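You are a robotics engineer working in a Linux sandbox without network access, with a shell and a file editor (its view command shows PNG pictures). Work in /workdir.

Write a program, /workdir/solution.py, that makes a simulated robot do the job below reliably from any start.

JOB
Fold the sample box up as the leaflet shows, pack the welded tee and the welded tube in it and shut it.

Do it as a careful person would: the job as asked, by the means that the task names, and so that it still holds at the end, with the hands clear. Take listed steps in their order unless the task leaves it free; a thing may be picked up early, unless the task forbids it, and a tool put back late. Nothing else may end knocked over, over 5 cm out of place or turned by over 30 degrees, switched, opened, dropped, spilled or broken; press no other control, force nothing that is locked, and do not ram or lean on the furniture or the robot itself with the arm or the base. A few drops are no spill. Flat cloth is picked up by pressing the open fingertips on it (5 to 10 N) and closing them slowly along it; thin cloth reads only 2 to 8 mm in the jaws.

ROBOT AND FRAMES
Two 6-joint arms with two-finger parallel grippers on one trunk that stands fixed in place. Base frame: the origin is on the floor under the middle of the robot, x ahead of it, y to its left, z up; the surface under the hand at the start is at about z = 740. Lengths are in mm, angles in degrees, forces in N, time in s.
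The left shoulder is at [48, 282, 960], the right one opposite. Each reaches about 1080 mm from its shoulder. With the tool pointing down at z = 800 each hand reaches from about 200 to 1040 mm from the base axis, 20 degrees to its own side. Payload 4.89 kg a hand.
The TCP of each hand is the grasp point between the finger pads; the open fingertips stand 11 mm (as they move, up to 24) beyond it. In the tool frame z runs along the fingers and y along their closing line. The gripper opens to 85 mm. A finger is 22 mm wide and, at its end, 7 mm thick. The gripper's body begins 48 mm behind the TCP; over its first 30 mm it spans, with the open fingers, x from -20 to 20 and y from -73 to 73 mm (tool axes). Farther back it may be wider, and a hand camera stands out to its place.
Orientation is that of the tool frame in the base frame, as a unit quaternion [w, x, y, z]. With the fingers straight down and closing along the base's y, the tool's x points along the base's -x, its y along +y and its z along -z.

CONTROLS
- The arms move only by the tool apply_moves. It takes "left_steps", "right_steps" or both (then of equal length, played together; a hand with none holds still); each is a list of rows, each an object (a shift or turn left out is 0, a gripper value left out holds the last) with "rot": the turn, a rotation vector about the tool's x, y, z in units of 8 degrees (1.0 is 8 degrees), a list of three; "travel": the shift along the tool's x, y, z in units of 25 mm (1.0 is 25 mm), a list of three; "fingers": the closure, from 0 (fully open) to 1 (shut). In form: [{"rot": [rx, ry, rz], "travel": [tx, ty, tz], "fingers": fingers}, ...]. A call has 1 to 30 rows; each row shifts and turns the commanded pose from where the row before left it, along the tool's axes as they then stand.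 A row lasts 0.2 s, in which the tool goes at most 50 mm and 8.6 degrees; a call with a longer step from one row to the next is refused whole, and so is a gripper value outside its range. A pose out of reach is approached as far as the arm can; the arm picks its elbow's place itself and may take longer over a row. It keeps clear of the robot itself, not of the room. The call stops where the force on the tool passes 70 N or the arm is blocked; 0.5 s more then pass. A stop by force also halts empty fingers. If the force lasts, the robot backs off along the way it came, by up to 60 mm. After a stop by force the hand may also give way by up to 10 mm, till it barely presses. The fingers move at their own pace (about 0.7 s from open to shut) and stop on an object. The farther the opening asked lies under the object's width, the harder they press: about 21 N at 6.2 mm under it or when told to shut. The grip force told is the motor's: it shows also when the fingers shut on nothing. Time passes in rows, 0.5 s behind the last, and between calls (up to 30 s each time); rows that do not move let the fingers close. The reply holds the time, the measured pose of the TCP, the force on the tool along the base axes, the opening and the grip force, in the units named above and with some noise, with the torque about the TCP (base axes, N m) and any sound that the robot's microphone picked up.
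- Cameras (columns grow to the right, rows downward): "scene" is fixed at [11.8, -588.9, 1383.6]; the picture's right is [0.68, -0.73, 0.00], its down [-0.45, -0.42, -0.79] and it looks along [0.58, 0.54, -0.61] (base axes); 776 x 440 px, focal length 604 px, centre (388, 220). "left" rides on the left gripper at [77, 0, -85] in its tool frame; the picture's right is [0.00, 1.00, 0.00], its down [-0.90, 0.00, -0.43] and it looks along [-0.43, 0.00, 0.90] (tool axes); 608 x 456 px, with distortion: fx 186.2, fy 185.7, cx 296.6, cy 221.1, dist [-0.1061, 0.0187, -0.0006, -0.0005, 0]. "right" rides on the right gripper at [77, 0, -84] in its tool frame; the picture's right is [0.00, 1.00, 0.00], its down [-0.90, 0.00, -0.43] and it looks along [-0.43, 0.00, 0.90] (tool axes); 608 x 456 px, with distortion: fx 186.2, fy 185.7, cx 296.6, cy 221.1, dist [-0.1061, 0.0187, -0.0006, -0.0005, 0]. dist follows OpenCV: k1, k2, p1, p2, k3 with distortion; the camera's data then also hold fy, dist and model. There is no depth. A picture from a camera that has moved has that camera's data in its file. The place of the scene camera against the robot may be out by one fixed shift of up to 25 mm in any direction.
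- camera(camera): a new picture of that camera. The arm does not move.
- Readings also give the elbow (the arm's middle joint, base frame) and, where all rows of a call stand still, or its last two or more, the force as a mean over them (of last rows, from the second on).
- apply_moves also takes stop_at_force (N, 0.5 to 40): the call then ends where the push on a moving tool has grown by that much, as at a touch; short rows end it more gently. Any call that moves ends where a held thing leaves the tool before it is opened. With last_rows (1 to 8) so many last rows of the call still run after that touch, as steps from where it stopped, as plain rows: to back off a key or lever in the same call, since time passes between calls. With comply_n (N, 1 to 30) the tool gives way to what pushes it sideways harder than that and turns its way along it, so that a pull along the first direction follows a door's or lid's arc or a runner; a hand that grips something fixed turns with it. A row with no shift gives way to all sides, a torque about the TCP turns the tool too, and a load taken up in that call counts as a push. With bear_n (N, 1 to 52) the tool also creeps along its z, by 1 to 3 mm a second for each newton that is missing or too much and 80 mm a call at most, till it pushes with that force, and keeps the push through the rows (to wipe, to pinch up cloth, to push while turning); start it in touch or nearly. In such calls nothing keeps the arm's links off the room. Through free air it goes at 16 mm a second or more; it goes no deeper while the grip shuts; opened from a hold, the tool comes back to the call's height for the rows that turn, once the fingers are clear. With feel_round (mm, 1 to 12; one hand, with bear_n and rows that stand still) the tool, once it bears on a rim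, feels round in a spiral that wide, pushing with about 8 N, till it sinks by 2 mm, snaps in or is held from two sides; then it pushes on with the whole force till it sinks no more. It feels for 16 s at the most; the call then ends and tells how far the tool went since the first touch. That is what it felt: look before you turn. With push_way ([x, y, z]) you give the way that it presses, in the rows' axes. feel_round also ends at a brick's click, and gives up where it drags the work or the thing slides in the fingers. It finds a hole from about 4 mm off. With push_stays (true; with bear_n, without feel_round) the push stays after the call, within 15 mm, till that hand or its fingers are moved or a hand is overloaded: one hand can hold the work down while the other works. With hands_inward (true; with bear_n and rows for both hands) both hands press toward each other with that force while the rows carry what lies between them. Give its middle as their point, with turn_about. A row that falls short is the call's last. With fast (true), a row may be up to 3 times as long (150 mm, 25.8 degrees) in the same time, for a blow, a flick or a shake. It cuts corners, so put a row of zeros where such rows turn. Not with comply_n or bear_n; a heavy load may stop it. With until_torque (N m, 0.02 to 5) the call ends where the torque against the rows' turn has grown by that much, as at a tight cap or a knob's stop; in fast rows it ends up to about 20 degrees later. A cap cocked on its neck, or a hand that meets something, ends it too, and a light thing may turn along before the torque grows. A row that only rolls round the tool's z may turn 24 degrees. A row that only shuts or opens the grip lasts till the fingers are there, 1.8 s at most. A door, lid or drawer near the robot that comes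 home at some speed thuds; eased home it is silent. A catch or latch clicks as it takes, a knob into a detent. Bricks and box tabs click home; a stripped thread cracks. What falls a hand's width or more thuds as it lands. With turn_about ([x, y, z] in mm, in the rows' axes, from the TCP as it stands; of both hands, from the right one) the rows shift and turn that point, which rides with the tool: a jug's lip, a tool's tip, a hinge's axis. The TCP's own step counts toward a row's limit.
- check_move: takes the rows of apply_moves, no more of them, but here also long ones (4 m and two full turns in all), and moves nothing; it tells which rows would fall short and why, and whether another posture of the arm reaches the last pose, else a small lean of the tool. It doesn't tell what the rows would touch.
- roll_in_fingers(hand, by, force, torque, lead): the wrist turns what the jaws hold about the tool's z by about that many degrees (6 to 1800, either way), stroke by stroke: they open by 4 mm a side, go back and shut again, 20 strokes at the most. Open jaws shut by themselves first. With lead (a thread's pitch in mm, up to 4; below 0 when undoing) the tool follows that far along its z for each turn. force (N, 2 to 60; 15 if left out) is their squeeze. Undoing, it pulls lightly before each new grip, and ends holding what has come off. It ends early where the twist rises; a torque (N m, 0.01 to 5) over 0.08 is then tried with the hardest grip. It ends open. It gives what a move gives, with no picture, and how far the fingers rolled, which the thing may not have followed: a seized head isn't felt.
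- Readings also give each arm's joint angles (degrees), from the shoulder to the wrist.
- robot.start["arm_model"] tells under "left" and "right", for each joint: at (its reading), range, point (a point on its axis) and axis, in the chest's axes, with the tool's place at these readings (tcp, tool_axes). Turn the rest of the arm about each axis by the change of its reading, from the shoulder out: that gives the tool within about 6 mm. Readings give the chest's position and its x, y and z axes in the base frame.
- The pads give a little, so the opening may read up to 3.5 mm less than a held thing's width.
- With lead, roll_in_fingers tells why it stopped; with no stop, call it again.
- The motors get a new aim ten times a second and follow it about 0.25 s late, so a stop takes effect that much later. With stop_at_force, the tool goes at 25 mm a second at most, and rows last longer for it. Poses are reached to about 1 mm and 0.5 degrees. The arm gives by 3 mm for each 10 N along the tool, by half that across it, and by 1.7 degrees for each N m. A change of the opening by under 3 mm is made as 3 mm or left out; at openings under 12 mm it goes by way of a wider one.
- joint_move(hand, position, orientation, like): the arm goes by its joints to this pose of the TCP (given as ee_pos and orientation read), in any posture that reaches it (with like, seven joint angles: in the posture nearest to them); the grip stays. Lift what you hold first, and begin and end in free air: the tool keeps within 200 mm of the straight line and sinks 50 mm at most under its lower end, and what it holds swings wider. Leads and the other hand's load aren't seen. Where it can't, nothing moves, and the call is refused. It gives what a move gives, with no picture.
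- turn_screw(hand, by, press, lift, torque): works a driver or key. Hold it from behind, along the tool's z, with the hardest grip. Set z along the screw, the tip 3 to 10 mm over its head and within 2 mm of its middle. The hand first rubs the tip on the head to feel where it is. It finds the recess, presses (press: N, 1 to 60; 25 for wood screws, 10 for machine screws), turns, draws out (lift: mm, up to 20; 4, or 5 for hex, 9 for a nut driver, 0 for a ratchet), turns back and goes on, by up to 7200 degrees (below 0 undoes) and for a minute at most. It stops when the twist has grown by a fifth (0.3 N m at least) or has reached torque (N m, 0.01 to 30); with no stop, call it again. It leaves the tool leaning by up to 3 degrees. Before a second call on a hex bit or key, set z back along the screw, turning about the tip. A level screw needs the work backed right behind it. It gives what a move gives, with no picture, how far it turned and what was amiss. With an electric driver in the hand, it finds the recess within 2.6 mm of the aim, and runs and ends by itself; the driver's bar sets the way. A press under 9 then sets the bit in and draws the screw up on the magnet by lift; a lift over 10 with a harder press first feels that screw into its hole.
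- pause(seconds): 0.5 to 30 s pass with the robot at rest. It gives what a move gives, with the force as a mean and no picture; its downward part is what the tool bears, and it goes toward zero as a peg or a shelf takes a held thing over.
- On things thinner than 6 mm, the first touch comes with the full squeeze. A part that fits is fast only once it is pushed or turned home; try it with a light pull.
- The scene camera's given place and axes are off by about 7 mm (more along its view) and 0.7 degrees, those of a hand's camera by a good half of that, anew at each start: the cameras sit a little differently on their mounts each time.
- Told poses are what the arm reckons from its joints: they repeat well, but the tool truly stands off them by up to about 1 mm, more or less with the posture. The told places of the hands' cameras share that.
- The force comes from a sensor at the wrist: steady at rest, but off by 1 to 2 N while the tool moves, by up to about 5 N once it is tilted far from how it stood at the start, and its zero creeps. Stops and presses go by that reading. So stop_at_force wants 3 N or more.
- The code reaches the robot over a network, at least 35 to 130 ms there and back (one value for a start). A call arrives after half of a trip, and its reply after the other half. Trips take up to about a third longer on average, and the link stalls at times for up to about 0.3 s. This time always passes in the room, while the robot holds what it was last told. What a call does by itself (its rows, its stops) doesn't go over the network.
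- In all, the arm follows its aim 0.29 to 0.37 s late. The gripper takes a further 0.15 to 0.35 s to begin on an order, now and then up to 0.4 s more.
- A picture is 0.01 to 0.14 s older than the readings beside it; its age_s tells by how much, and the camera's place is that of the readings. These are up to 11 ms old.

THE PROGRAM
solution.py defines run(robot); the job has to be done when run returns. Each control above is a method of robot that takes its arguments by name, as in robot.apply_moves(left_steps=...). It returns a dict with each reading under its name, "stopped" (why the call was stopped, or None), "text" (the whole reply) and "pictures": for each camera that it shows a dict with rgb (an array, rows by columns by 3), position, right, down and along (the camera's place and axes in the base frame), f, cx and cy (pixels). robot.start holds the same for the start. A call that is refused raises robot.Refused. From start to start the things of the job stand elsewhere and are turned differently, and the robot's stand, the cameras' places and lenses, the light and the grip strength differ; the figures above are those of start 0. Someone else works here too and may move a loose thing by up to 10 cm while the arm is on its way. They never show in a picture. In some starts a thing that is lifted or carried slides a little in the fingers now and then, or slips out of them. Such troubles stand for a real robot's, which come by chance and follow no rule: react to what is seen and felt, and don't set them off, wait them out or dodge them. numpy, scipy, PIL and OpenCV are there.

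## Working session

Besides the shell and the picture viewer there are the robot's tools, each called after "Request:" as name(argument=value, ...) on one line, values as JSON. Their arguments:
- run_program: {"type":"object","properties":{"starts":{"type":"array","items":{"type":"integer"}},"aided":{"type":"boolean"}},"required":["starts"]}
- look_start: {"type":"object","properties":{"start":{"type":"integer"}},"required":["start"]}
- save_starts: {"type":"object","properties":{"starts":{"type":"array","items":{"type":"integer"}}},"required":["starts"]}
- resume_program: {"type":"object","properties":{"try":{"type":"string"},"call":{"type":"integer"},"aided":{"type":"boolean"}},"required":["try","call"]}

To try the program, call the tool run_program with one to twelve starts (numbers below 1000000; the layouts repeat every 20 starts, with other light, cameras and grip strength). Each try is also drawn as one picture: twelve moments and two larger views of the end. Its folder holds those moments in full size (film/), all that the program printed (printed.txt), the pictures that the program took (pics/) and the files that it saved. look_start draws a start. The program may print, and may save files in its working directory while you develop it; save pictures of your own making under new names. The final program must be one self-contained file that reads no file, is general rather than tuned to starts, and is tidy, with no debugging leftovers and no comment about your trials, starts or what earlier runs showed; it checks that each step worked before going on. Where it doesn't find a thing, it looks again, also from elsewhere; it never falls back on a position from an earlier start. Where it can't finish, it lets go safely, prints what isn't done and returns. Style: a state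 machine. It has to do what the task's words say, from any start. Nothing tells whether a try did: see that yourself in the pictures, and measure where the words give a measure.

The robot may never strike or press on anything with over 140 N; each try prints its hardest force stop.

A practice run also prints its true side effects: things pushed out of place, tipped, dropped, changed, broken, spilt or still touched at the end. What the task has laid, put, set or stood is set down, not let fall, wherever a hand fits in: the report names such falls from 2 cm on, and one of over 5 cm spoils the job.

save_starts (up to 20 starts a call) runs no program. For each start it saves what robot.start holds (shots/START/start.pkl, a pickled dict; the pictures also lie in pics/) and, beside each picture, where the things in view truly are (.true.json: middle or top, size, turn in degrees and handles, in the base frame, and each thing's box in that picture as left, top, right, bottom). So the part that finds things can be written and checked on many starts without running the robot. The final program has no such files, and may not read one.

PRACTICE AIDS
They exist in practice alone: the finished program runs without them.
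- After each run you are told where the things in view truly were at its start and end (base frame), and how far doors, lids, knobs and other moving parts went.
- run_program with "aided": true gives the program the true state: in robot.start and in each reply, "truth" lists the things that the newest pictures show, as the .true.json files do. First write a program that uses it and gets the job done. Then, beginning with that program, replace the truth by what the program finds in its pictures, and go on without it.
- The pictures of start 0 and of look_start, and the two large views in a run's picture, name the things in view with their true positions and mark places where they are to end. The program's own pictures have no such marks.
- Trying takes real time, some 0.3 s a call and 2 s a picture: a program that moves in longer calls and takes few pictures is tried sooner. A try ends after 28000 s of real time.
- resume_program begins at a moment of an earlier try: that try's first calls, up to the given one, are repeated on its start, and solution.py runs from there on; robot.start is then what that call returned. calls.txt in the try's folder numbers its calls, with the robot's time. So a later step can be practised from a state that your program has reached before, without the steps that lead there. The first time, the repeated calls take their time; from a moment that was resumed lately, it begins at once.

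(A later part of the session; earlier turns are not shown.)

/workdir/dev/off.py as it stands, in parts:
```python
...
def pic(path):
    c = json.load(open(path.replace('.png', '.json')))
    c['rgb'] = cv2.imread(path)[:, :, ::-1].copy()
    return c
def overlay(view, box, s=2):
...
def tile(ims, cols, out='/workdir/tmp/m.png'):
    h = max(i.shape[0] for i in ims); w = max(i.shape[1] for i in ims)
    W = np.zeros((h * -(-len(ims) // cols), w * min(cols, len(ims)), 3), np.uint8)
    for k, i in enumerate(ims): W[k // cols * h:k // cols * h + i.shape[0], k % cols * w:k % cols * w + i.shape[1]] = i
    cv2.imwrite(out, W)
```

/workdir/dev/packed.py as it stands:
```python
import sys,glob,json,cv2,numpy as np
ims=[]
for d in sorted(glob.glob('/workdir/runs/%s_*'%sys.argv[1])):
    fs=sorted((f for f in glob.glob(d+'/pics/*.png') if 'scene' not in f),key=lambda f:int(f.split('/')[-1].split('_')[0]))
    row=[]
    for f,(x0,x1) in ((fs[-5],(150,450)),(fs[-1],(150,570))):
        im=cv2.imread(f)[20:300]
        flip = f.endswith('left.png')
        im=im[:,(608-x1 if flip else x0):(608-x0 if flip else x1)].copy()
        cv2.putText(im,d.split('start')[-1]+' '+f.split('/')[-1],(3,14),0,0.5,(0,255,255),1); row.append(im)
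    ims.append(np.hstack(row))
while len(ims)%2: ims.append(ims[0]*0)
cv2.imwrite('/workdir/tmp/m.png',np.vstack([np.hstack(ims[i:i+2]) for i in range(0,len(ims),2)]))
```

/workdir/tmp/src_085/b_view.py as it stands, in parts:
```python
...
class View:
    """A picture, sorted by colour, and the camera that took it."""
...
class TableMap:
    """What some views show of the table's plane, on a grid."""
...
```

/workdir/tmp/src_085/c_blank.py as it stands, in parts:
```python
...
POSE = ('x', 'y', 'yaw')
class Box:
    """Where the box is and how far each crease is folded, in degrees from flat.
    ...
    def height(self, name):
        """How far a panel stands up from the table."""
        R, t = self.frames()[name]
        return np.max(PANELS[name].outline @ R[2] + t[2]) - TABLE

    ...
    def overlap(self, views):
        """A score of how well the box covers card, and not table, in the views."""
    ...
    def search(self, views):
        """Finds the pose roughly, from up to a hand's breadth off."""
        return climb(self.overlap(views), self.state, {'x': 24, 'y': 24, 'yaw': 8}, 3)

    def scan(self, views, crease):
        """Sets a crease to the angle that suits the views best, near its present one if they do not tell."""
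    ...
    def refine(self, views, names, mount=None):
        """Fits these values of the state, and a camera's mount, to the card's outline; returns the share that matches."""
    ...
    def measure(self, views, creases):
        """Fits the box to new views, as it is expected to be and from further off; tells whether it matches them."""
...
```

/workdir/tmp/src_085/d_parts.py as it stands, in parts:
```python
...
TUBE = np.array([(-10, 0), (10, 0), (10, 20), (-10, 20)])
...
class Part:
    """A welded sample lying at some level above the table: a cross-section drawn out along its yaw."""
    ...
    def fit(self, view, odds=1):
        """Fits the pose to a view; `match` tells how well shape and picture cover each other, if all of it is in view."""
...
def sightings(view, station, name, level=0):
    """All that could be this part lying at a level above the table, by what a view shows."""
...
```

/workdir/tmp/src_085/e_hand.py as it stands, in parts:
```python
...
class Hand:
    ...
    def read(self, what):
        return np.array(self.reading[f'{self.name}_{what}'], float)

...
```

View /workdir/tmp/m.png

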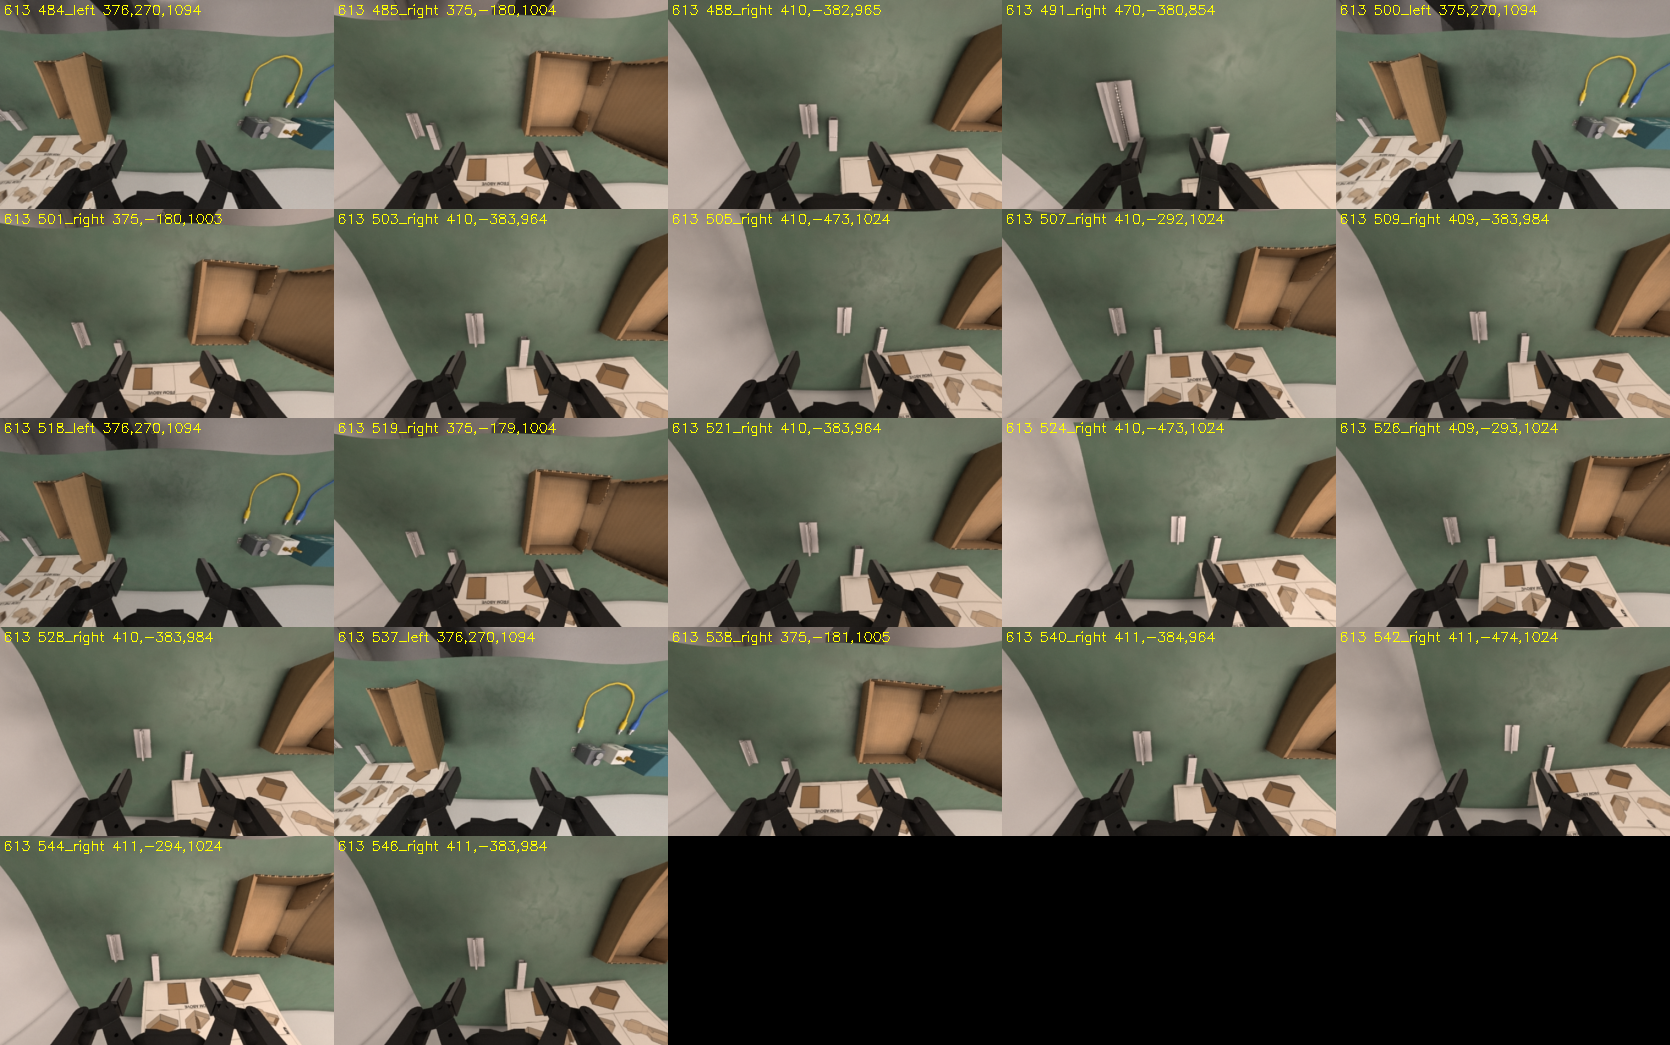

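```bash
cd /workdir; cat src/b_view.py; cat src/e_hand.py; cat src/h_run.py
```

```text
# ---------------------------------------------------------------------------------------------- pictures

class View:
    """A picture, sorted by colour, and the camera that took it."""

    TABLE_SHARES = np.array([0.305, 0.370, 0.325])

    def __init__(self, picture, mount, greenness=0.035):
        self.picture, self.mount = picture, mount
        self.axes = np.column_stack([picture[k] for k in ('right', 'down', 'along')])
        self.focal = np.array([picture['f'], picture.get('fy', picture['f'])])
        self.centre = np.array([picture['cx'], picture['cy']])
        self.dist = np.array(picture.get('dist', [0] * 5), float)
        rgb = picture['rgb'].astype(np.float32) + 1
        shares = rgb / rgb.sum(2, keepdims=True)
        green = (shares[..., 1] - shares[..., 0] > 0.035) & (shares[..., 1] > shares[..., 2]) & (rgb.sum(2) > 120)
        if green.sum() > 500:
            rgb *= (self.TABLE_SHARES / np.median(shares[green], axis=0)).astype(np.float32)
        self.rgb = rgb
        soft = cv2.GaussianBlur(rgb, (0, 0), 0.8)
        total = soft.sum(2)
        red, yellow = (soft[..., 0] - soft[..., 1]) / total, (soft[..., 1] - soft[..., 2]) / total
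        self.table = (red < -greenness) & (yellow > 0.01) & (total > 90)
        self.card = (red > 0.025) & (red < 0.14) & (yellow > 0.04) & (yellow < 0.16) & (total > 70)
        self.other = ~self.table & ~self.card & (total > 150)

    def in_glare(self):
        """The same view with paler green counted as table, as it looks round bright steel."""
        return View(self.picture, self.mount, 0.02)

    def frame(self):
        """The camera's place and axes, corrected by what is known of its mount."""
        return self.picture['position'] + self.axes @ self.mount[:3], self.axes @ rotation(self.mount[3:])

    def project(self, points):
        place, axes = self.frame()
        p = (points - place) @ axes
        x, y = np.moveaxis(p[..., :2] / np.maximum(p[..., 2:], 1.0), -1, 0)
        shrink = np.minimum(1, 3 / np.maximum(np.hypot(x, y), 1e-9))
        x, y = x * shrink, y * shrink
        k1, k2, p1, p2, k3 = self.dist
        r = x * x + y * y
        g = 1 + r * (k1 + r * (k2 + r * k3))
        bent = np.stack([x * g + 2 * p1 * x * y + p2 * (r + 2 * x * x), y * g + p1 * (r + 2 * y * y) + 2 * p2 * x * y], -1)
        return bent * self.focal + self.centre

    @staticmethod
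    def sample(image, pixels, outside=0):
        pixels = pixels.astype(np.float32)
        return cv2.remap(np.asarray(image, np.float32), pixels[..., 0], pixels[..., 1], cv2.INTER_LINEAR,
                         borderMode=cv2.BORDER_CONSTANT, borderValue=outside)

    def cover(self, outlines):
        """The pixels that these flat outlines in space cover."""
        mask = np.zeros(self.card.shape, np.uint8)
        for outline in outlines:
            cv2.fillPoly(mask, [np.round(self.project(outline) * 16).astype(np.int32)], 1, shift=4)
        return mask

    @staticmethod
    def total(votes, cover):
        return cv2.mean(votes, cover)[0] * cv2.countNonZero(cover)

    def rim(self, pixels, normals, reach):
        """Along each normal, where card gives way to table (in pixels from the point), or nan."""
        steps = np.arange(-reach - 3, reach + 3.1, 0.5)
        line = pixels[:, None] + steps[:, None] * normals[:, None]
        aside = normals[:, None, ::-1] * [1, -1]
        colour = sum(self.sample(self.rgb, line + k * aside) for k in (-1, 0, 1))
        redness = colour[..., 0] - 0.8 * colour[..., 1]
        fall = (redness[:, :-4] - redness[:, 4:])[:, 3:-3]
        before, peak, after = fall[:, :-2], fall[:, 1:-1], fall[:, 2:]
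        fits = (self.sample(self.card, line)[:, :-12] > 0.5) & (self.sample(self.table, line)[:, 12:] > 0.5)
        fits &= (peak >= before) & (peak >= after) & (peak > 15)
        places = steps[6:-6] + 0.25 * (after - before) / np.maximum(2 * peak - before - after, 1e-3)
        best = np.arange(len(pixels)), np.argmax(peak * fits * (1 - 0.3 * abs(steps[6:-6]) / reach), axis=1)
        return np.where(fits[best], places[best], np.nan)


class TableMap:
    """What some views show of the table's plane, on a grid."""

    CELL = 3.0
    GRID = np.stack(np.meshgrid(np.arange(150, 1000, CELL), np.arange(-750, 750, CELL), [TABLE], indexing='ij'), -1)[:, :, 0]

    def __init__(self, views, height=0):
        self.table = self.card = self.other = False
        for view in views:
            pixels = view.project(self.GRID + UP * height)
            self.table = self.table | (view.sample(view.table, pixels) > 0.9)
            self.card = self.card | (view.sample(view.card, pixels) > 0.9)
            self.other = self.other | (view.sample(view.other, pixels) > 0.5)

    def bare(self, points):
        cells = np.round((points - self.GRID[0, 0])[:, :2] / self.CELL).astype(int)
        return bool(np.all((cells >= 0) & (cells < self.table.shape)) and self.table[tuple(cells.T)].mean() > 0.99)

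    def front_edge(self, y):
        """The x of the table's front edge at a y, and how the edge is turned."""
        first = np.argmax(self.table, axis=0)
        columns = [j for j, i in enumerate(first) if i > 3 and self.table[i:i + 8, j].all() and not self.card[:i, j].any()]
        if len(columns) < 60:
            raise Trouble('the edge of the table is not to be seen')
        points = self.GRID[first[columns], columns]
        slope, offset = siegelslopes(points[:, 0], points[:, 1] - y)
        for _ in range(2):
            near = abs(points[:, 0] - offset - slope * (points[:, 1] - y)) < 6
            slope, offset = np.polyfit(points[near, 1] - y, points[near, 0], 1)
        return offset, -np.degrees(np.arctan(slope))

    def patches(self, mask, thinnest):
        """The points of each patch in a mask, the largest patch first."""
        size = int(thinnest / self.CELL) | 1
        mask = cv2.morphologyEx(mask.astype(np.uint8), cv2.MORPH_OPEN, np.ones((size, size), np.uint8))
        count, labels = cv2.connectedComponents(mask)
        return sorted((self.GRID[labels == i] for i in range(1, count)), key=len, reverse=True)


def climb(score, state, steps, halvings):
    """Changes values of a state, in ever finer steps, as long as that raises the score."""
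    best = score()
    for scale in 0.5 ** np.arange(halvings + 1):
        rising = True
        while rising:
            rising = False
            for name, sign in itertools.product(steps, (1, -1)):
                before = state[name]
                state[name] += sign * scale * steps[name]
                value = score()
                if value > best:
                    best, rising = value, True
                else:
                    state[name] = before
    return best


# ---------------------------------------------------------------------------------------------- the arms

class Hand:
    """One arm. It keeps the pose that it was last told to take, since rows are steps from there."""

    def __init__(self, robot, name):
        self.robot, self.name = robot, name
        self.side = 1 if name == 'left' else -1
        self.foot = np.array([60, 420 * self.side, TABLE])
        self.reading = robot.start
        self.mount = np.zeros(6)
        self.carrying = False
        self.clicks = 0   # how many clicks were heard while this hand worked
        self.p, self.R = self.measured()

    def note(self, reading):
        self.reading = reading
        self.clicks += sum(line.count('click') for line in reading['text'].splitlines() if line.startswith('heard'))

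    def read(self, what):
        return np.array(self.reading[f'{self.name}_{what}'], float)

    def measured(self):
        return self.read('ee_pos'), Rotation.from_quat(np.roll(self.read('orientation'), -1)).as_matrix()

    def opening(self):
        return float(self.read('gripper_width'))

    def tips(self):
        p, R = self.measured()
        return p + R[:, 2] * finger_reach(self.opening())

    def shifted(self, shift):
        return self.p + shift, self.R

    def drawn_back(self, distance):
        return self.shifted(-distance * self.R[:, 2])

    def distance(self, point):
        """How far a point of the table is from the arm's first axis."""
        return np.linalg.norm(point - self.foot)

    def downward(self, point):
        """How to point the fingers to get down to the table: with a slight lean where the elbow would fold too far."""
        return -UP + unit(self.foot - point) * np.clip((NEAR - self.distance(point)) / 250, 0, 0.27)

    def view(self):
        return View(self.robot.camera(camera=self.name)['pictures'][self.name], self.mount)

    def pause(self, seconds):
        self.note(self.robot.pause(seconds=seconds))

    def path(self, poses, step):
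        path = [(self.p, self.R)]
        for p, R in poses:
            start, axes = path[-1]
            turn = rotvec(axes.T @ R)
            count = int(max(1, np.ceil(np.linalg.norm(p - start) / step), np.ceil(np.linalg.norm(turn) / 7)))
            path += [(start + (p - start) * t, axes @ rotation(turn * t)) for t in np.arange(1, count + 1) / count]
        return path[1:]

    def play(self, path, width=None, **options):
        """Runs along a path, a row to each pose; tells why it was stopped, if it was."""
        while path:
            count = -(-len(path) // -(-len(path) // 30))
            rows = []
            for p, R in path[:count]:
                rows.append({'travel': (self.R.T @ (p - self.p) / 25).tolist(), 'rot': (rotvec(self.R.T @ R) / 8).tolist()})
                self.p, self.R = p, R
            if width is not None:
                rows[0]['fingers'] = float(1 - width / 85)
            self.note(self.robot.apply_moves(**{f'{self.name}_steps': rows}, **options))
            stopped = self.reading['stopped']
            if stopped:
                self.p, self.R = self.measured()
                if self.carrying or 'held thing' not in stopped:
                    return stopped
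                # Card that was only pressed between the fingers has been left behind on purpose: go on from here.
                gaps = [np.linalg.norm(p - self.p) + np.linalg.norm(rotvec(self.R.T @ R)) for p, R in path[:count]]
                count = int(np.argmin(gaps))
                path = self.path(path[count:count + 1], 25) + path[count + 1:]
            else:
                path = path[count:]
        return None

    def move(self, *poses, step=8.0, width=None, rest=0, **options):
        """Goes through the poses; it may bend card on the way."""
        path = self.path(poses or [(self.p, self.R)], step)
        stopped = self.play(path + path[-1:] * rest, width, **options)
        if stopped:
            raise Trouble(f'the {self.name} hand was stopped ({stopped})')

    def grip(self, width):
        self.move(width=width, rest=4)
        return self.opening()

    def fly(self, *poses, step=35.0, width=None):
        """Goes through free air, and makes up for what the arm is off at the end."""
        for _ in range(3):
            self.move(*poses, step=step, width=width)
            p, R = self.measured()
            if np.linalg.norm(p - self.p) < 1.5 and np.linalg.norm(rotvec(R.T @ self.R)) < 0.7:
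                return
            self.p, self.R = p, R
            poses, width = poses[-1:], None
        raise Trouble(f'the {self.name} hand does not get to its place')

    def hop(self, pose):
        """Goes to a pose with the fingers open: up first, then across, then down."""
        p, R = pose
        top = max(p[2], self.p[2])
        if np.linalg.norm(p - self.p) > 3:
            self.fly(self.shifted(UP * (top - self.p[2])), (np.array([*p[:2], top]), R), pose, width=85)

    def touch(self, pose, force=5.0, step=3.0):
        """Goes toward a pose until it meets something; tells whether it did."""
        stopped = self.play(self.path([pose], step), stop_at_force=force)
        if stopped and 'held thing' in stopped:
            raise Trouble('the part slipped out of the fingers')
        return bool(stopped)

    def slip_in(self, pose):
        """Brings the open fingers round something, and gives up if they run into it."""
        if self.touch(pose, force=10, step=5):
            raise Trouble(f'the {self.name} fingers ran into something')

    def bear(self, force, way, *poses, step=8.0):
        """Pushes along a way of the base frame with a force, through the poses and after them."""
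        self.move(*poses, step=step, rest=0 if poses else 3, bear_n=force, push_stays=True, push_way=(self.R.T @ way).tolist())
        self.p = self.measured()[0]

    def retreat(self):
        """Sets down what it carries, lets go, and draws back and up, from wherever it is."""
        self.pause(0.5)
        self.p, self.R = self.measured()
        if self.carrying and self.opening() > 1.2:
            self.play(self.path([self.shifted(UP * (TABLE + 2 - self.tips()[2]))], 3), stop_at_force=4)
        self.carrying = False
        if self.opening() < 45:
            self.grip(self.opening() + 14)
        if self.tips()[2] < TABLE + 250:
            self.move(self.drawn_back(50))
            self.p = self.measured()[0]
            self.fly(self.shifted(UP * np.clip(TABLE + 170 - self.tips()[2], 10, 120)))


STATES = {
    'survey': 'find the blank and the parts',
    'clear': 'make room for the folding',
    'sides': 'stand the side walls up',
    'back_ears': 'turn the back ears in',
    'front_ears': 'turn the front ears in',
    'front_wall': 'stand the front wall up',
    'inner_wall': 'roll the inner wall over and lock it',
    'back_wall': 'stand the back wall and the lid up',
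    'wings': "bend the lid's wings in",
    'flap': "bend the lid's flap in",
    'pack': 'pack the tee and the tube',
    'shut': 'shut the lid',
}
TRIES = 8


def run(robot):
    job, state, visits = Job(robot), 'survey', collections.Counter()
    while state != 'done' and visits[state] < TRIES:
        visits[state] += 1
        try:
            state = getattr(job, state)()
        except (Trouble, robot.Refused) as trouble:
            print(f'Could not {STATES[state]}: {trouble}.')
            job.back_off()
    if state == 'done':
        print('The box is folded, packed and shut.')
    else:
        job.back_off()
        print('Not done: ' + '; '.join(list(STATES.values())[list(STATES).index(state):]) + '.')
```

```bash
cd /workdir; cat > dev/t613.py <<'E'
exec(open('/workdir/dev/off.py').read())
station = Box(424, -29, 0, 1)
ims = []
for n in (503, 505, 507, 509):
    v = View(pic(f'runs/086_start613/pics/{n}_right.png'), np.zeros(6))
    chart = TableMap([v], 10)
    im = np.dstack([chart.card * 255, chart.table * 120, chart.other * 255]).astype(np.uint8)[20:220, 40:260]
    ims.append(cv2.resize(im, None, fx=3, fy=3, interpolation=cv2.INTER_NEAREST))
    print(n, [(round(p.match, 2), {k: round(x) for k, x in p.state.items()}) for p in sightings(v, station, 'tube')],
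          round(Part(90, TUBE, 0, 575, -319, 2).fit(v).match, 2))
tile(ims, 2)
E
python3 dev/t613.py
```

```text
503 [(np.float64(0.68), {'x': 513, 'y': -436, 'yaw': 188})] 0.8
505 [] 0.78
507 [(np.float64(0.75), {'x': 510, 'y': -430, 'yaw': 182})] 0.77
509 [(np.float64(0.69), {'x': 516, 'y': -440, 'yaw': 184})] 0.76
```

View /workdir/tmp/m.png

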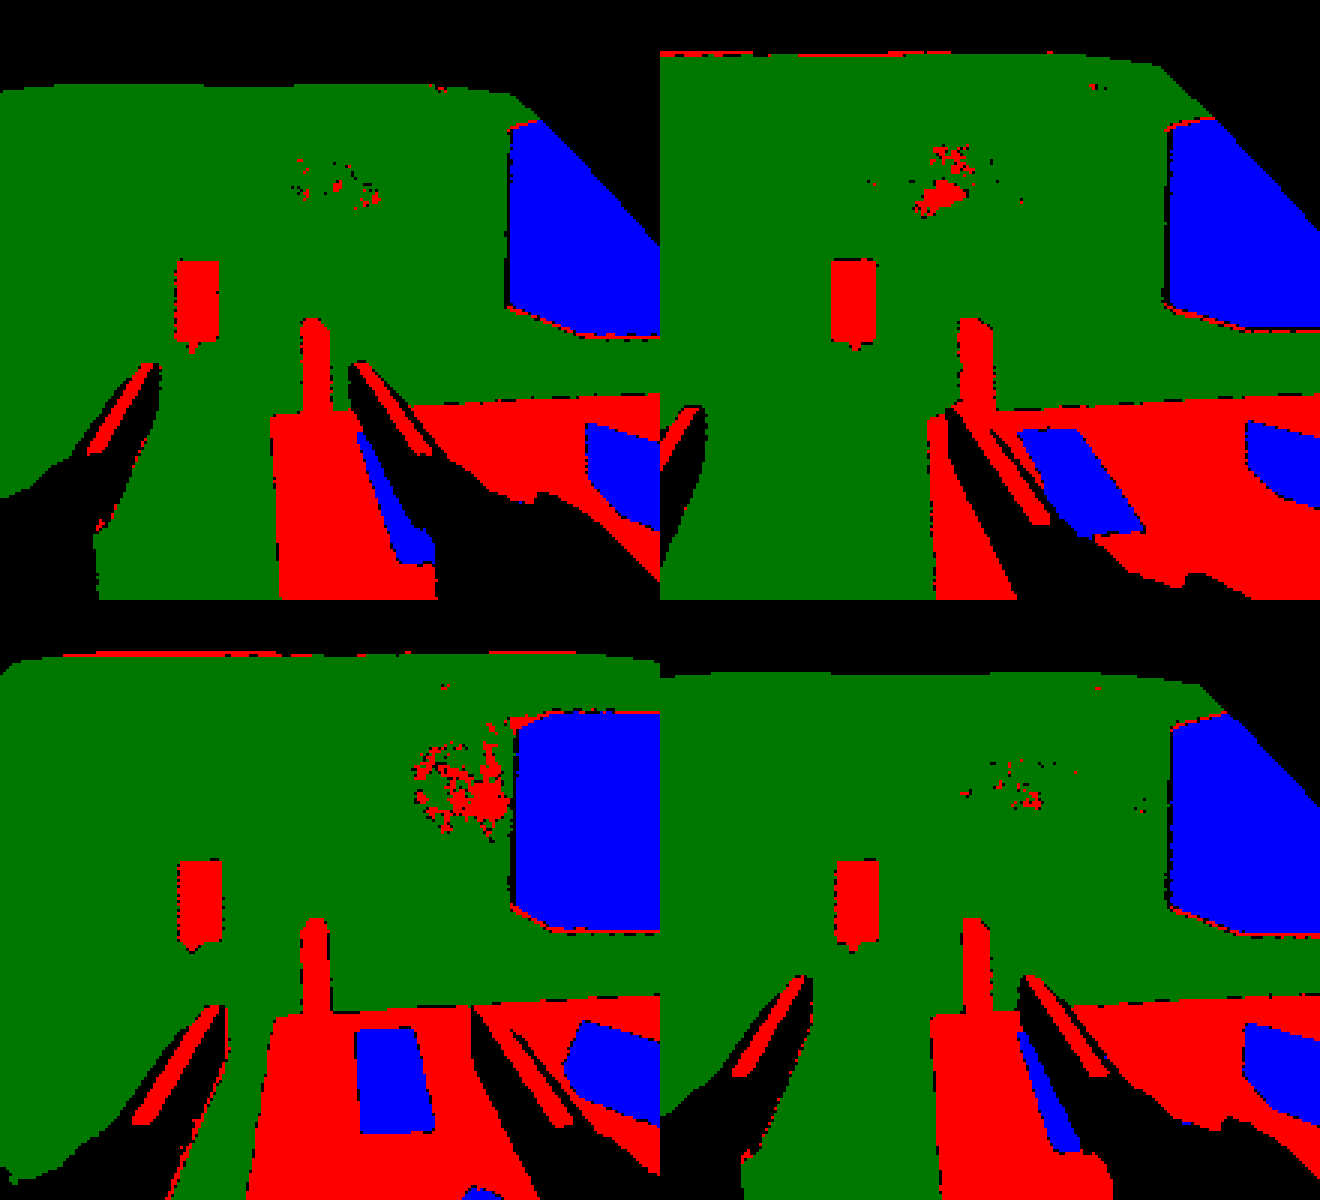

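```bash
cd /workdir; ls runs/086_start613; ls runs | wc -l; grep -l "no longer where" runs/*/printed.txt | tr '\n' ' '; echo; for s in 612 614; do cat runs/086_start$s/printed.txt; done; cat src/f_folds.py | sed -n '/^def shut_lid/,$p'
```

```text
calls.txt
film
film.png
pics
printed.txt
solution.py
172
runs/051_start102/printed.txt runs/052_start214/printed.txt runs/054_start205/printed.txt runs/067_start411/printed.txt runs/067_start416/printed.txt runs/085_start600/printed.txt runs/085_start608/printed.txt runs/086_start610/printed.txt runs/086_start613/printed.txt 
Could not shut the lid: the lid does not stay down.
The box is folded, packed and shut.
Could not shut the lid: the lid does not stay down.
The box is folded, packed and shut.
def shut_lid(front, box, back):
    """Brings the lid over from behind, tucks the flap in from the front, and presses the lid home."""
    hold(front, box, np.array([0, -78.5, WALL]), 45, 20)
    lower_lid(back, box)
    front.move(front.shifted(UP * 10), step=2)
    front.p = front.measured()[0]
    tilt_lid(back, box, 40)
    tuck_flap(front, box)
    tilt_lid(back, box, 22)
    front.move(front.shifted(box.way(-60 * Y)), step=4)
    front.fly(front.shifted(UP * 55))
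    back.fly(back.drawn_back(100))
    press_lid(front, box)
```

```bash
cd /workdir; python3 dev/packed.py 086
```

```text
(no output)
```

View /workdir/tmp/m.png

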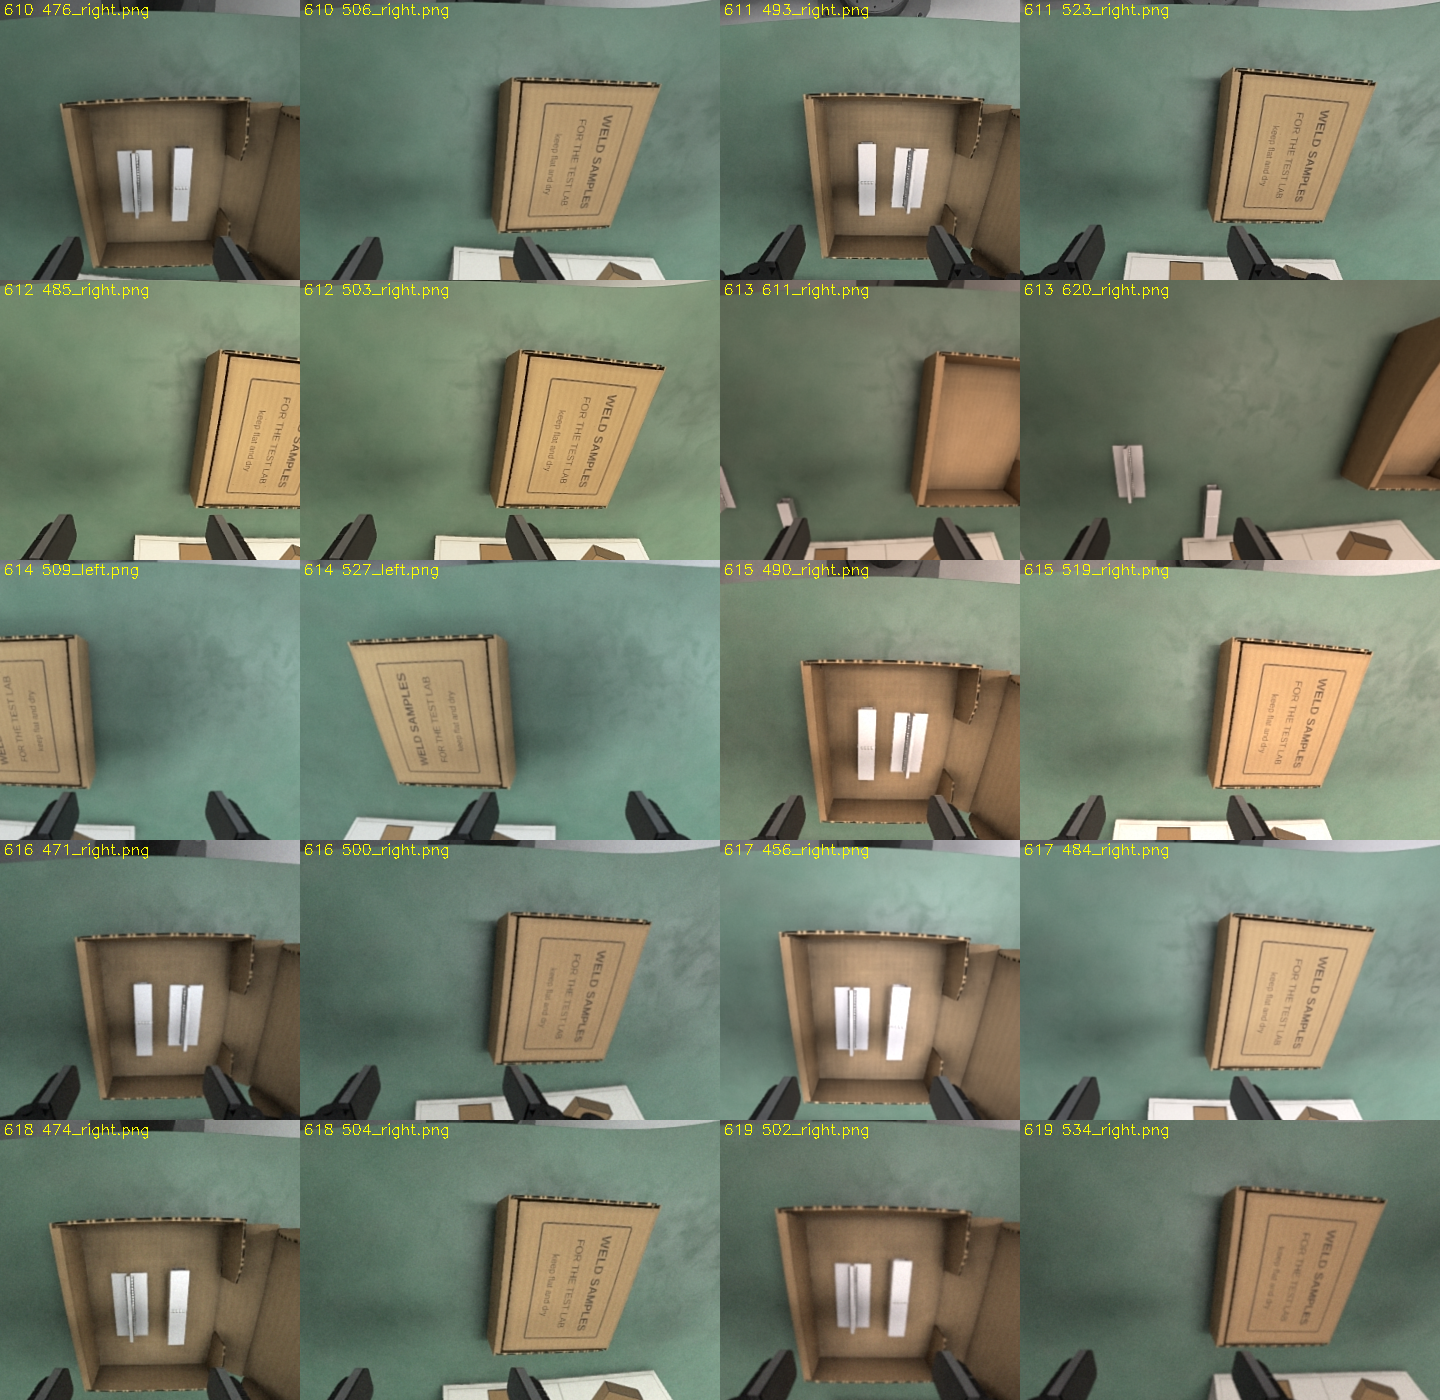

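```bash
cd /workdir; cat src/c_blank.py; sed -n '/^def press_lid/,/^def shut_lid/p' src/f_folds.py; ls dev
```

```text
# ---------------------------------------------------------------------------------------------- the box

class Panel:
    """One flat piece of the blank, in the flat blank's frame: x across, y toward the lid, 0 amid the floor."""

    def __init__(self, parent, hinge, outward, corners):
        self.parent = parent
        self.hinge = np.array([*hinge, CARD / 2])
        self.axis = np.cross([*outward, 0], UP)
        corners = np.array(corners, float)
        ends = np.roll(corners, -1, axis=0)
        sense = np.sign(np.sum(corners[:, 0] * ends[:, 1] - corners[:, 1] * ends[:, 0]))
        outline, points, normals = [], [], []
        for a, b in zip(corners, ends):
            length = np.linalg.norm(b - a)
            outline += list(np.linspace(a, b, int(length / 25) + 1, endpoint=False))
            along = np.linspace(a, b, 2 * int(length / 6) + 1)[1::2]
            points += list(along)
            normals += [sense * np.array([b[1] - a[1], a[0] - b[0], 0]) / length] * len(along)
        self.outline, self.points = (np.column_stack([p, np.full(len(p), CARD / 2)]) for p in (outline, points))
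        self.normals = np.array(normals)


def lay_out_blank():
    def both(half):
        return half + [(-x, y) for x, y in reversed(half)]

    panels = {
        'floor': Panel(None, (0, 0), (0, 0), both([(91.5, -81.5), (91.5, 81.5)])),
        'front': Panel('floor', (0, -81.5), (0, -1), both([(92.5, -81.5), (92.5, -130.6)])),
        'top': Panel('front', (0, -130.6), (0, -1), both([(88.5, -130.6), (88.3, -137.3)])),
        'inner': Panel('top', (0, -137.3), (0, -1), both([(88.3, -137.3), (85.2, -183.8), (67, -183.8), (66, -186.7),
                                                          (34, -186.7), (33, -183.8)])),
        'back': Panel('floor', (0, 81.5), (0, 1), both([(91.5, 81.5), (91.5, 130.7)])),
        'lid': Panel('back', (0, 130.7), (0, 1), both([(87, 130.7), (87, 283.8)])),
        'flap': Panel('lid', (0, 283.8), (0, 1), both([(81.5, 283.8), (70.5, 323.6)])),
    }
    for s, mark in ((1, '+'), (-1, '-')):
        def mirrored(corners):
            return [(s * x, y) for x, y in corners]

        side = 'side' + mark
        panels[side] = Panel('floor', (s * 91.5, 0), (s, 0), mirrored([(91.5, -78.3), (140, -78.3), (140, 78.3), (91.5, 78.3)]))
        panels['front ear' + mark] = Panel(side, (0, -78.3), (0, -1), mirrored(
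            [(94.5, -78.3), (138, -78.3), (138, -117.5), (127.5, -137.3), (94.5, -137.3)]))
        panels['back ear' + mark] = Panel(side, (0, 78.3), (0, 1), mirrored(
            [(94.5, 78.3), (138, 78.3), (138, 115), (127.5, 134.3), (94.5, 134.3)]))
        panels['wing' + mark] = Panel('lid', (s * 87, 0), (s, 0), mirrored(
            [(87, 137), (95, 138.7), (102, 143.7), (109.5, 151.3), (114.5, 158.4), (127.2, 180.6), (127.2, 260.5), (87, 276.5)]))
    return panels


PANELS = lay_out_blank()
POSE = ('x', 'y', 'yaw')


class Box:
    """Where the box is and how far each crease is folded, in degrees from flat.

    Its frame has x away from the robot and y toward the lid, so it is a mirror image when the lid is to the right.
    """

    def __init__(self, x, y, yaw, lid_side):
        self.lid_side = lid_side
        self.state = dict.fromkeys(PANELS, 0.0) | {'x': x, 'y': y, 'yaw': yaw}

    def way(self, vector):
        return self.axes() @ vector

    def axes(self):
        return rotation(UP * self.state['yaw']) * [1, self.lid_side, 1]

    def at(self, point):
        return self.way(point) + [self.state['x'], self.state['y'], TABLE]

    def local(self, points):
        return (points - self.at([0, 0, 0])) @ self.axes()

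    def pose(self, point, pointing=-UP, camera=-X, width=0, edge=0):
        """The TCP's pose with the fingertips at a point: their middle, or a place `edge` mm toward the camera."""
        return tool_pose(self.at(point), self.way(pointing), self.way(camera), width, edge)

    def jaws(self, point, lean, width=0, aside=0):
        """The same with the wrist leaning to the front, for a place `aside` mm toward the finger on the lid's side."""
        return self.pose(point - aside * ray(lean), ray(lean - 90), width=width)

    def covers(self, point):
        """Whether a point of the table is on the card, or near it."""
        x, y, _ = self.local(point)
        return abs(x) < 170 and -220 < y < 360

    def frames(self):
        """Each panel's rotation and shift, from the flat blank's frame to the base frame."""
        frames = {'floor': (self.axes(), self.at([0, 0, 0]))}
        for name, panel in PANELS.items():
            if panel.parent:
                R, t = frames[panel.parent]
                turned = R @ rotation(panel.axis * self.state[name])
                frames[name] = turned, t + (R - turned) @ panel.hinge
        return frames

    def outlines(self):
        return [PANELS[name].outline @ R.T + t for name, (R, t) in self.frames().items()]

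    def height(self, name):
        """How far a panel stands up from the table."""
        R, t = self.frames()[name]
        return np.max(PANELS[name].outline @ R[2] + t[2]) - TABLE

    def lid_angles(self):
        return self.state['back'], self.state['lid'], self.state['flap']

    def edges(self):
        """Points along all panels' edges, their outward normals and their panels' normals."""
        rows = [(PANELS[name].points @ R.T + t, PANELS[name].normals @ R.T, np.tile(R[:, 2], (len(PANELS[name].points), 1)))
                for name, (R, t) in self.frames().items()]
        return [np.vstack(column) for column in zip(*rows)]

    def overlap(self, views):
        """A score of how well the box covers card, and not table, in the views."""
        rim = np.ones((5, 5), np.uint8)
        votes = [cv2.erode(view.card.astype(np.uint8), rim) - 0.2 * view.other - view.table for view in views]

        def score():
            outlines = self.outlines()
            return sum(view.total(vote, view.cover(outlines)) for view, vote in zip(views, votes))
        return score

    def search(self, views):
        """Finds the pose roughly, from up to a hand's breadth off."""
        return climb(self.overlap(views), self.state, {'x': 24, 'y': 24, 'yaw': 8}, 3)

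    def scan(self, views, crease):
        """Sets a crease to the angle that suits the views best, near its present one if they do not tell."""
        score, present = self.overlap(views), self.state[crease]

        def rate(angle):
            self.state[crease] = angle
            return score() - 2 * abs(angle - present)
        self.state[crease] = float(max([present, *range(-48 if 'ear' in crease else 0, 112, 3)], key=rate))

    def silhouette(self, view):
        """The edge points on the box's outline in a view: their numbers, faces, pixels and outward normals."""
        points, normals, faces = self.edges()
        middle = view.project(points)
        along = view.project(points + np.cross(normals, faces)) - middle
        out = along[:, ::-1] * [1, -1] / (np.linalg.norm(along, axis=1, keepdims=True) + 1e-9)
        cover = view.cover(self.outlines())
        covered = view.sample(cover, middle[:, None] + np.array([-3, 3, -5, 5])[:, None] * out[:, None], 1)
        lead = covered[:, ::2].sum(1) - covered[:, 1::2].sum(1)
        lead = np.where(lead == 0, np.sum((view.project(points + normals) - middle) * out, 1), lead)
        out *= np.sign(lead)[:, None]
        free = np.where(lead > 0, covered[:, 1::2].sum(1), covered[:, ::2].sum(1)) < 0.2
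        face = np.sign(np.sum((view.project(points + faces) - middle) * out, 1)) * CARD / 2
        kept = np.flatnonzero(free & (np.linalg.norm(along, axis=1) > 0.15))
        return kept, face[kept, None], view.project((points + faces * face[:, None])[kept]), out[kept]

    def refine(self, views, names, mount=None):
        """Fits these values of the state, and a camera's mount, to the card's outline; returns the share that matches."""
        values = np.array([self.state[name] for name in names] + ([] if mount is None else list(mount)), float)
        spread = np.array([15] * len(names) + ([] if mount is None else [5] * 3 + [0.6] * 3))
        expected = values.copy()
        expected[len(names):] = 0

        def offsets(values, matches):
            self.state.update(zip(names, values))
            if mount is not None:
                mount[:] = values[len(names):]
            points, _, faces = self.edges()
            return np.concatenate([np.sum((view.project(points[kept] + faces[kept] * face) - seen) * out, 1)
                                   for view, kept, face, seen, out in matches])

        for reach in (8, 5, 3, 2, 2):
            matches, judged = [], 0
            for view in views:
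                kept, face, pixels, out = self.silhouette(view)
                if len(kept):
                    shift = view.rim(pixels, out, reach)
                    hit = np.isfinite(shift)
                    matches.append((view, kept[hit], face[hit], (pixels + shift[:, None] * out)[hit], out[hit]))
                    near = view.sample(view.card | view.table, pixels[:, None] + np.array([[-3], [3]]) * out[:, None])
                    judged += np.sum(hit | (near.min(1) > 0.5))
            if sum(len(match[1]) for match in matches) < 20:
                return 0.0
            errors = offsets(values, matches)
            slopes = np.column_stack([(offsets(values + step, matches) - errors) / 0.01 for step in 0.01 * np.eye(len(values))])
            change = np.zeros(len(values))
            for _ in range(4):
                weights = 1 / (1 + ((errors + slopes @ change) / (reach / 4)) ** 2)
                change = np.linalg.solve((slopes.T * weights) @ slopes + np.diag(1 / spread ** 2),
                                         (expected - values) / spread ** 2 - (slopes.T * weights) @ errors)
            values = values + change
            errors = offsets(values, matches)
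        return np.sum(abs(errors) < 1.2) / judged

    def measure(self, views, creases):
        """Fits the box to new views, as it is expected to be and from further off; tells whether it matches them."""
        expected, score, fits = dict(self.state), self.overlap(views), []
        for effort in range(3):
            self.state = dict(expected)
            if effort == 2:
                self.search(views)
            for crease in list(creases) * effort:
                self.scan(views, crease)
            if self.refine(views, POSE + creases) > 0.6:
                fits.append((score() - 60 * effort, self.state))
        self.state = max(fits, key=lambda fit: fit[0])[1] if fits else expected
        return bool(fits)


def find_blank(views):
    """The flat blank, roughly, wherever it lies and whichever way; None if the views do not show it."""
    chart = TableMap(views)
    patches = chart.patches(chart.card & ~chart.table, 20)
    if not patches or len(patches[0]) * chart.CELL ** 2 < 30000:
        return None
    middle = patches[0].mean(0)
    guesses = []
    for yaw, lid_side in itertools.product(range(-75, 90, 15), (1, -1)):
        box = Box(0, 0, yaw, lid_side)
        box.state['x'], box.state['y'], _ = middle - box.way([0, 50, 0])
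        guesses.append(box)
    guesses.sort(key=lambda box: -box.overlap(views)())
    return max((next(box for box in guesses if box.lid_side == side) for side in (1, -1)), key=lambda box: box.search(views))
def press_lid(hand, box):
    """Presses the lid home, its flap being tucked in."""
    hand.fly(above_lid(box, 100), width=0)
    if hand.touch(above_lid(box, 50), force=12) and box.local(hand.tips())[2] > 58:
        raise Trouble('the lid does not go down')
    hand.pause(10)
    hand.move(above_lid(box, 70), step=3)


def shut_lid(front, box, back):
arm.py
b.sh
base.py
core.py
dbg.py
dry.py
e1.py
e10.py
e11.py
e12.py
e13.py
e14.py
e15.py
e16.py
e17.py
e18.py
e19.py
e2.py
e20.py
e21.py
e22.py
e23.py
e24.py
e3.py
e4.py
e5.py
e6.py
e7.py
e8.py
e9.py
ed.py
l.sh
mk.sh
mont.py
off.py
packed.py
parts_test.py
peek.py
r.sh
seq.py
show.py
spy.py
t613.py
v1.py
v2.py
v3.py
v4.py
v5.py
v6.py
v7.py
v8.py
v9.py
vis.py
x.py
```

```bash
cd /workdir; cat > dev/t612.py <<'E'
exec(open('/workdir/dev/off.py').read())
import os
ims = []
def last_pair(run, k):
    fs = sorted(glob.glob(f'runs/{run}/pics/*.png'))
    return fs[k]
for run, fs, side in (('086_start612', ('484_left', '485_right'), 1), ('086_start612', ('495_left', '496_right'), 1), ('086_start614', ('508_right', '509_left'), -1),
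                ('086_start614', ('519_right', '520_left'), -1)):
    views = [View(pic(f'runs/{run}/pics/{f}.png'), np.zeros(6)) for f in fs]
    box = Box(425, -15 * side, 0, side)
    box.state.update({'front': 89.5, 'top': 88, 'inner': 91.5, 'back': 88, 'lid': 94, 'flap': 86, 'wing+': 103, 'wing-': 103, 'side+': 89.5, 'side-': 89.5})
    box.state.update({f'{e} ear{m}': 87 for e in ('front', 'back') for m in '+-'})
    box.search(views)
    exp = dict(box.state)
    score = box.overlap(views)
    creases = ('back', 'lid', 'flap')
    for effort in range(3):
        box.state = dict(exp)
        if effort == 2: box.search(views)
        for c in list(creases) * effort: box.scan(views, c)
        r = box.refine(views, POSE + creases)
        print(run, fs, effort, round(r, 2), round(score() - 60 * effort), {k: round(box.state[k], 1) for k in POSE + creases}, round(box.height('lid'), 1))
    box.state = dict(exp); box.measure(views, creases)
    ims += [overlay(v, box, 1.3) for v in views]
tile(ims[:2] + ims[4:6], 2)
E
python3 dev/t612.py
```

```text
086_start612 ('484_left', '485_right') 0 0.53 27568 {'x': np.float64(522.3), 'y': np.float64(4.2), 'yaw': np.float64(-2.1), 'back': np.float64(86.7), 'lid': np.float64(87.4), 'flap': np.float64(86.0)} 66.5
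086_start612 ('484_left', '485_right') 1 0.54 27463 {'x': np.float64(522.3), 'y': np.float64(4.2), 'yaw': np.float64(-2.1), 'back': np.float64(86.7), 'lid': np.float64(87.2), 'flap': np.float64(86.0)} 66.9
086_start612 ('484_left', '485_right') 2 0.54 27403 {'x': np.float64(522.3), 'y': np.float64(4.2), 'yaw': np.float64(-2.1), 'back': np.float64(86.7), 'lid': np.float64(87.2), 'flap': np.float64(86.0)} 66.9
086_start612 ('495_left', '496_right') 0 0.69 28035 {'x': np.float64(523.4), 'y': np.float64(8.7), 'yaw': np.float64(-1.9), 'back': np.float64(91.6), 'lid': np.float64(85.9), 'flap': np.float64(86.7)} 57.5
086_start612 ('495_left', '496_right') 1 0.69 27975 {'x': np.float64(523.4), 'y': np.float64(8.7), 'yaw': np.float64(-1.9), 'back': np.float64(91.6), 'lid': np.float64(85.9), 'flap': np.float64(86.7)} 57.5
086_start612 ('495_left', '496_right') 2 0.69 27915 {'x': np.float64(523.4), 'y': np.float64(8.7), 'yaw': np.float64(-1.9), 'back': np.float64(91.6), 'lid': np.float64(85.9), 'flap': np.float64(86.7)} 57.5
086_start614 ('508_right', '509_left') 0 0.51 26432 {'x': np.float64(576.2), 'y': np.float64(0.1), 'yaw': np.float64(-1.8), 'back': np.float64(89.3), 'lid': np.float64(82.3), 'flap': np.float64(86.0)} 73.2
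086_start614 ('508_right', '509_left') 1 0.54 27509 {'x': np.float64(576.4), 'y': np.float64(0.1), 'yaw': np.float64(-1.9), 'back': np.float64(89.0), 'lid': np.float64(95.3), 'flap': np.float64(86.0)} 50.7
086_start614 ('508_right', '509_left') 2 0.54 27449 {'x': np.float64(576.4), 'y': np.float64(0.1), 'yaw': np.float64(-1.9), 'back': np.float64(89.0), 'lid': np.float64(95.3), 'flap': np.float64(86.0)} 50.7
086_start614 ('519_right', '520_left') 0 0.5 27997 {'x': np.float64(576.8), 'y': np.float64(-0.0), 'yaw': np.float64(-1.7), 'back': np.float64(89.3), 'lid': np.float64(87.5), 'flap': np.float64(86.0)} 59.4
086_start614 ('519_right', '520_left') 1 0.52 27951 {'x': np.float64(576.9), 'y': np.float64(-0.0), 'yaw': np.float64(-1.7), 'back': np.float64(89.3), 'lid': np.float64(87.8), 'flap': np.float64(86.0)} 58.6
086_start614 ('519_right', '520_left') 2 0.52 27891 {'x': np.float64(576.9), 'y': np.float64(-0.0), 'yaw': np.float64(-1.7), 'back': np.float64(89.3), 'lid': np.float64(87.8), 'flap': np.float64(86.0)} 58.6
```

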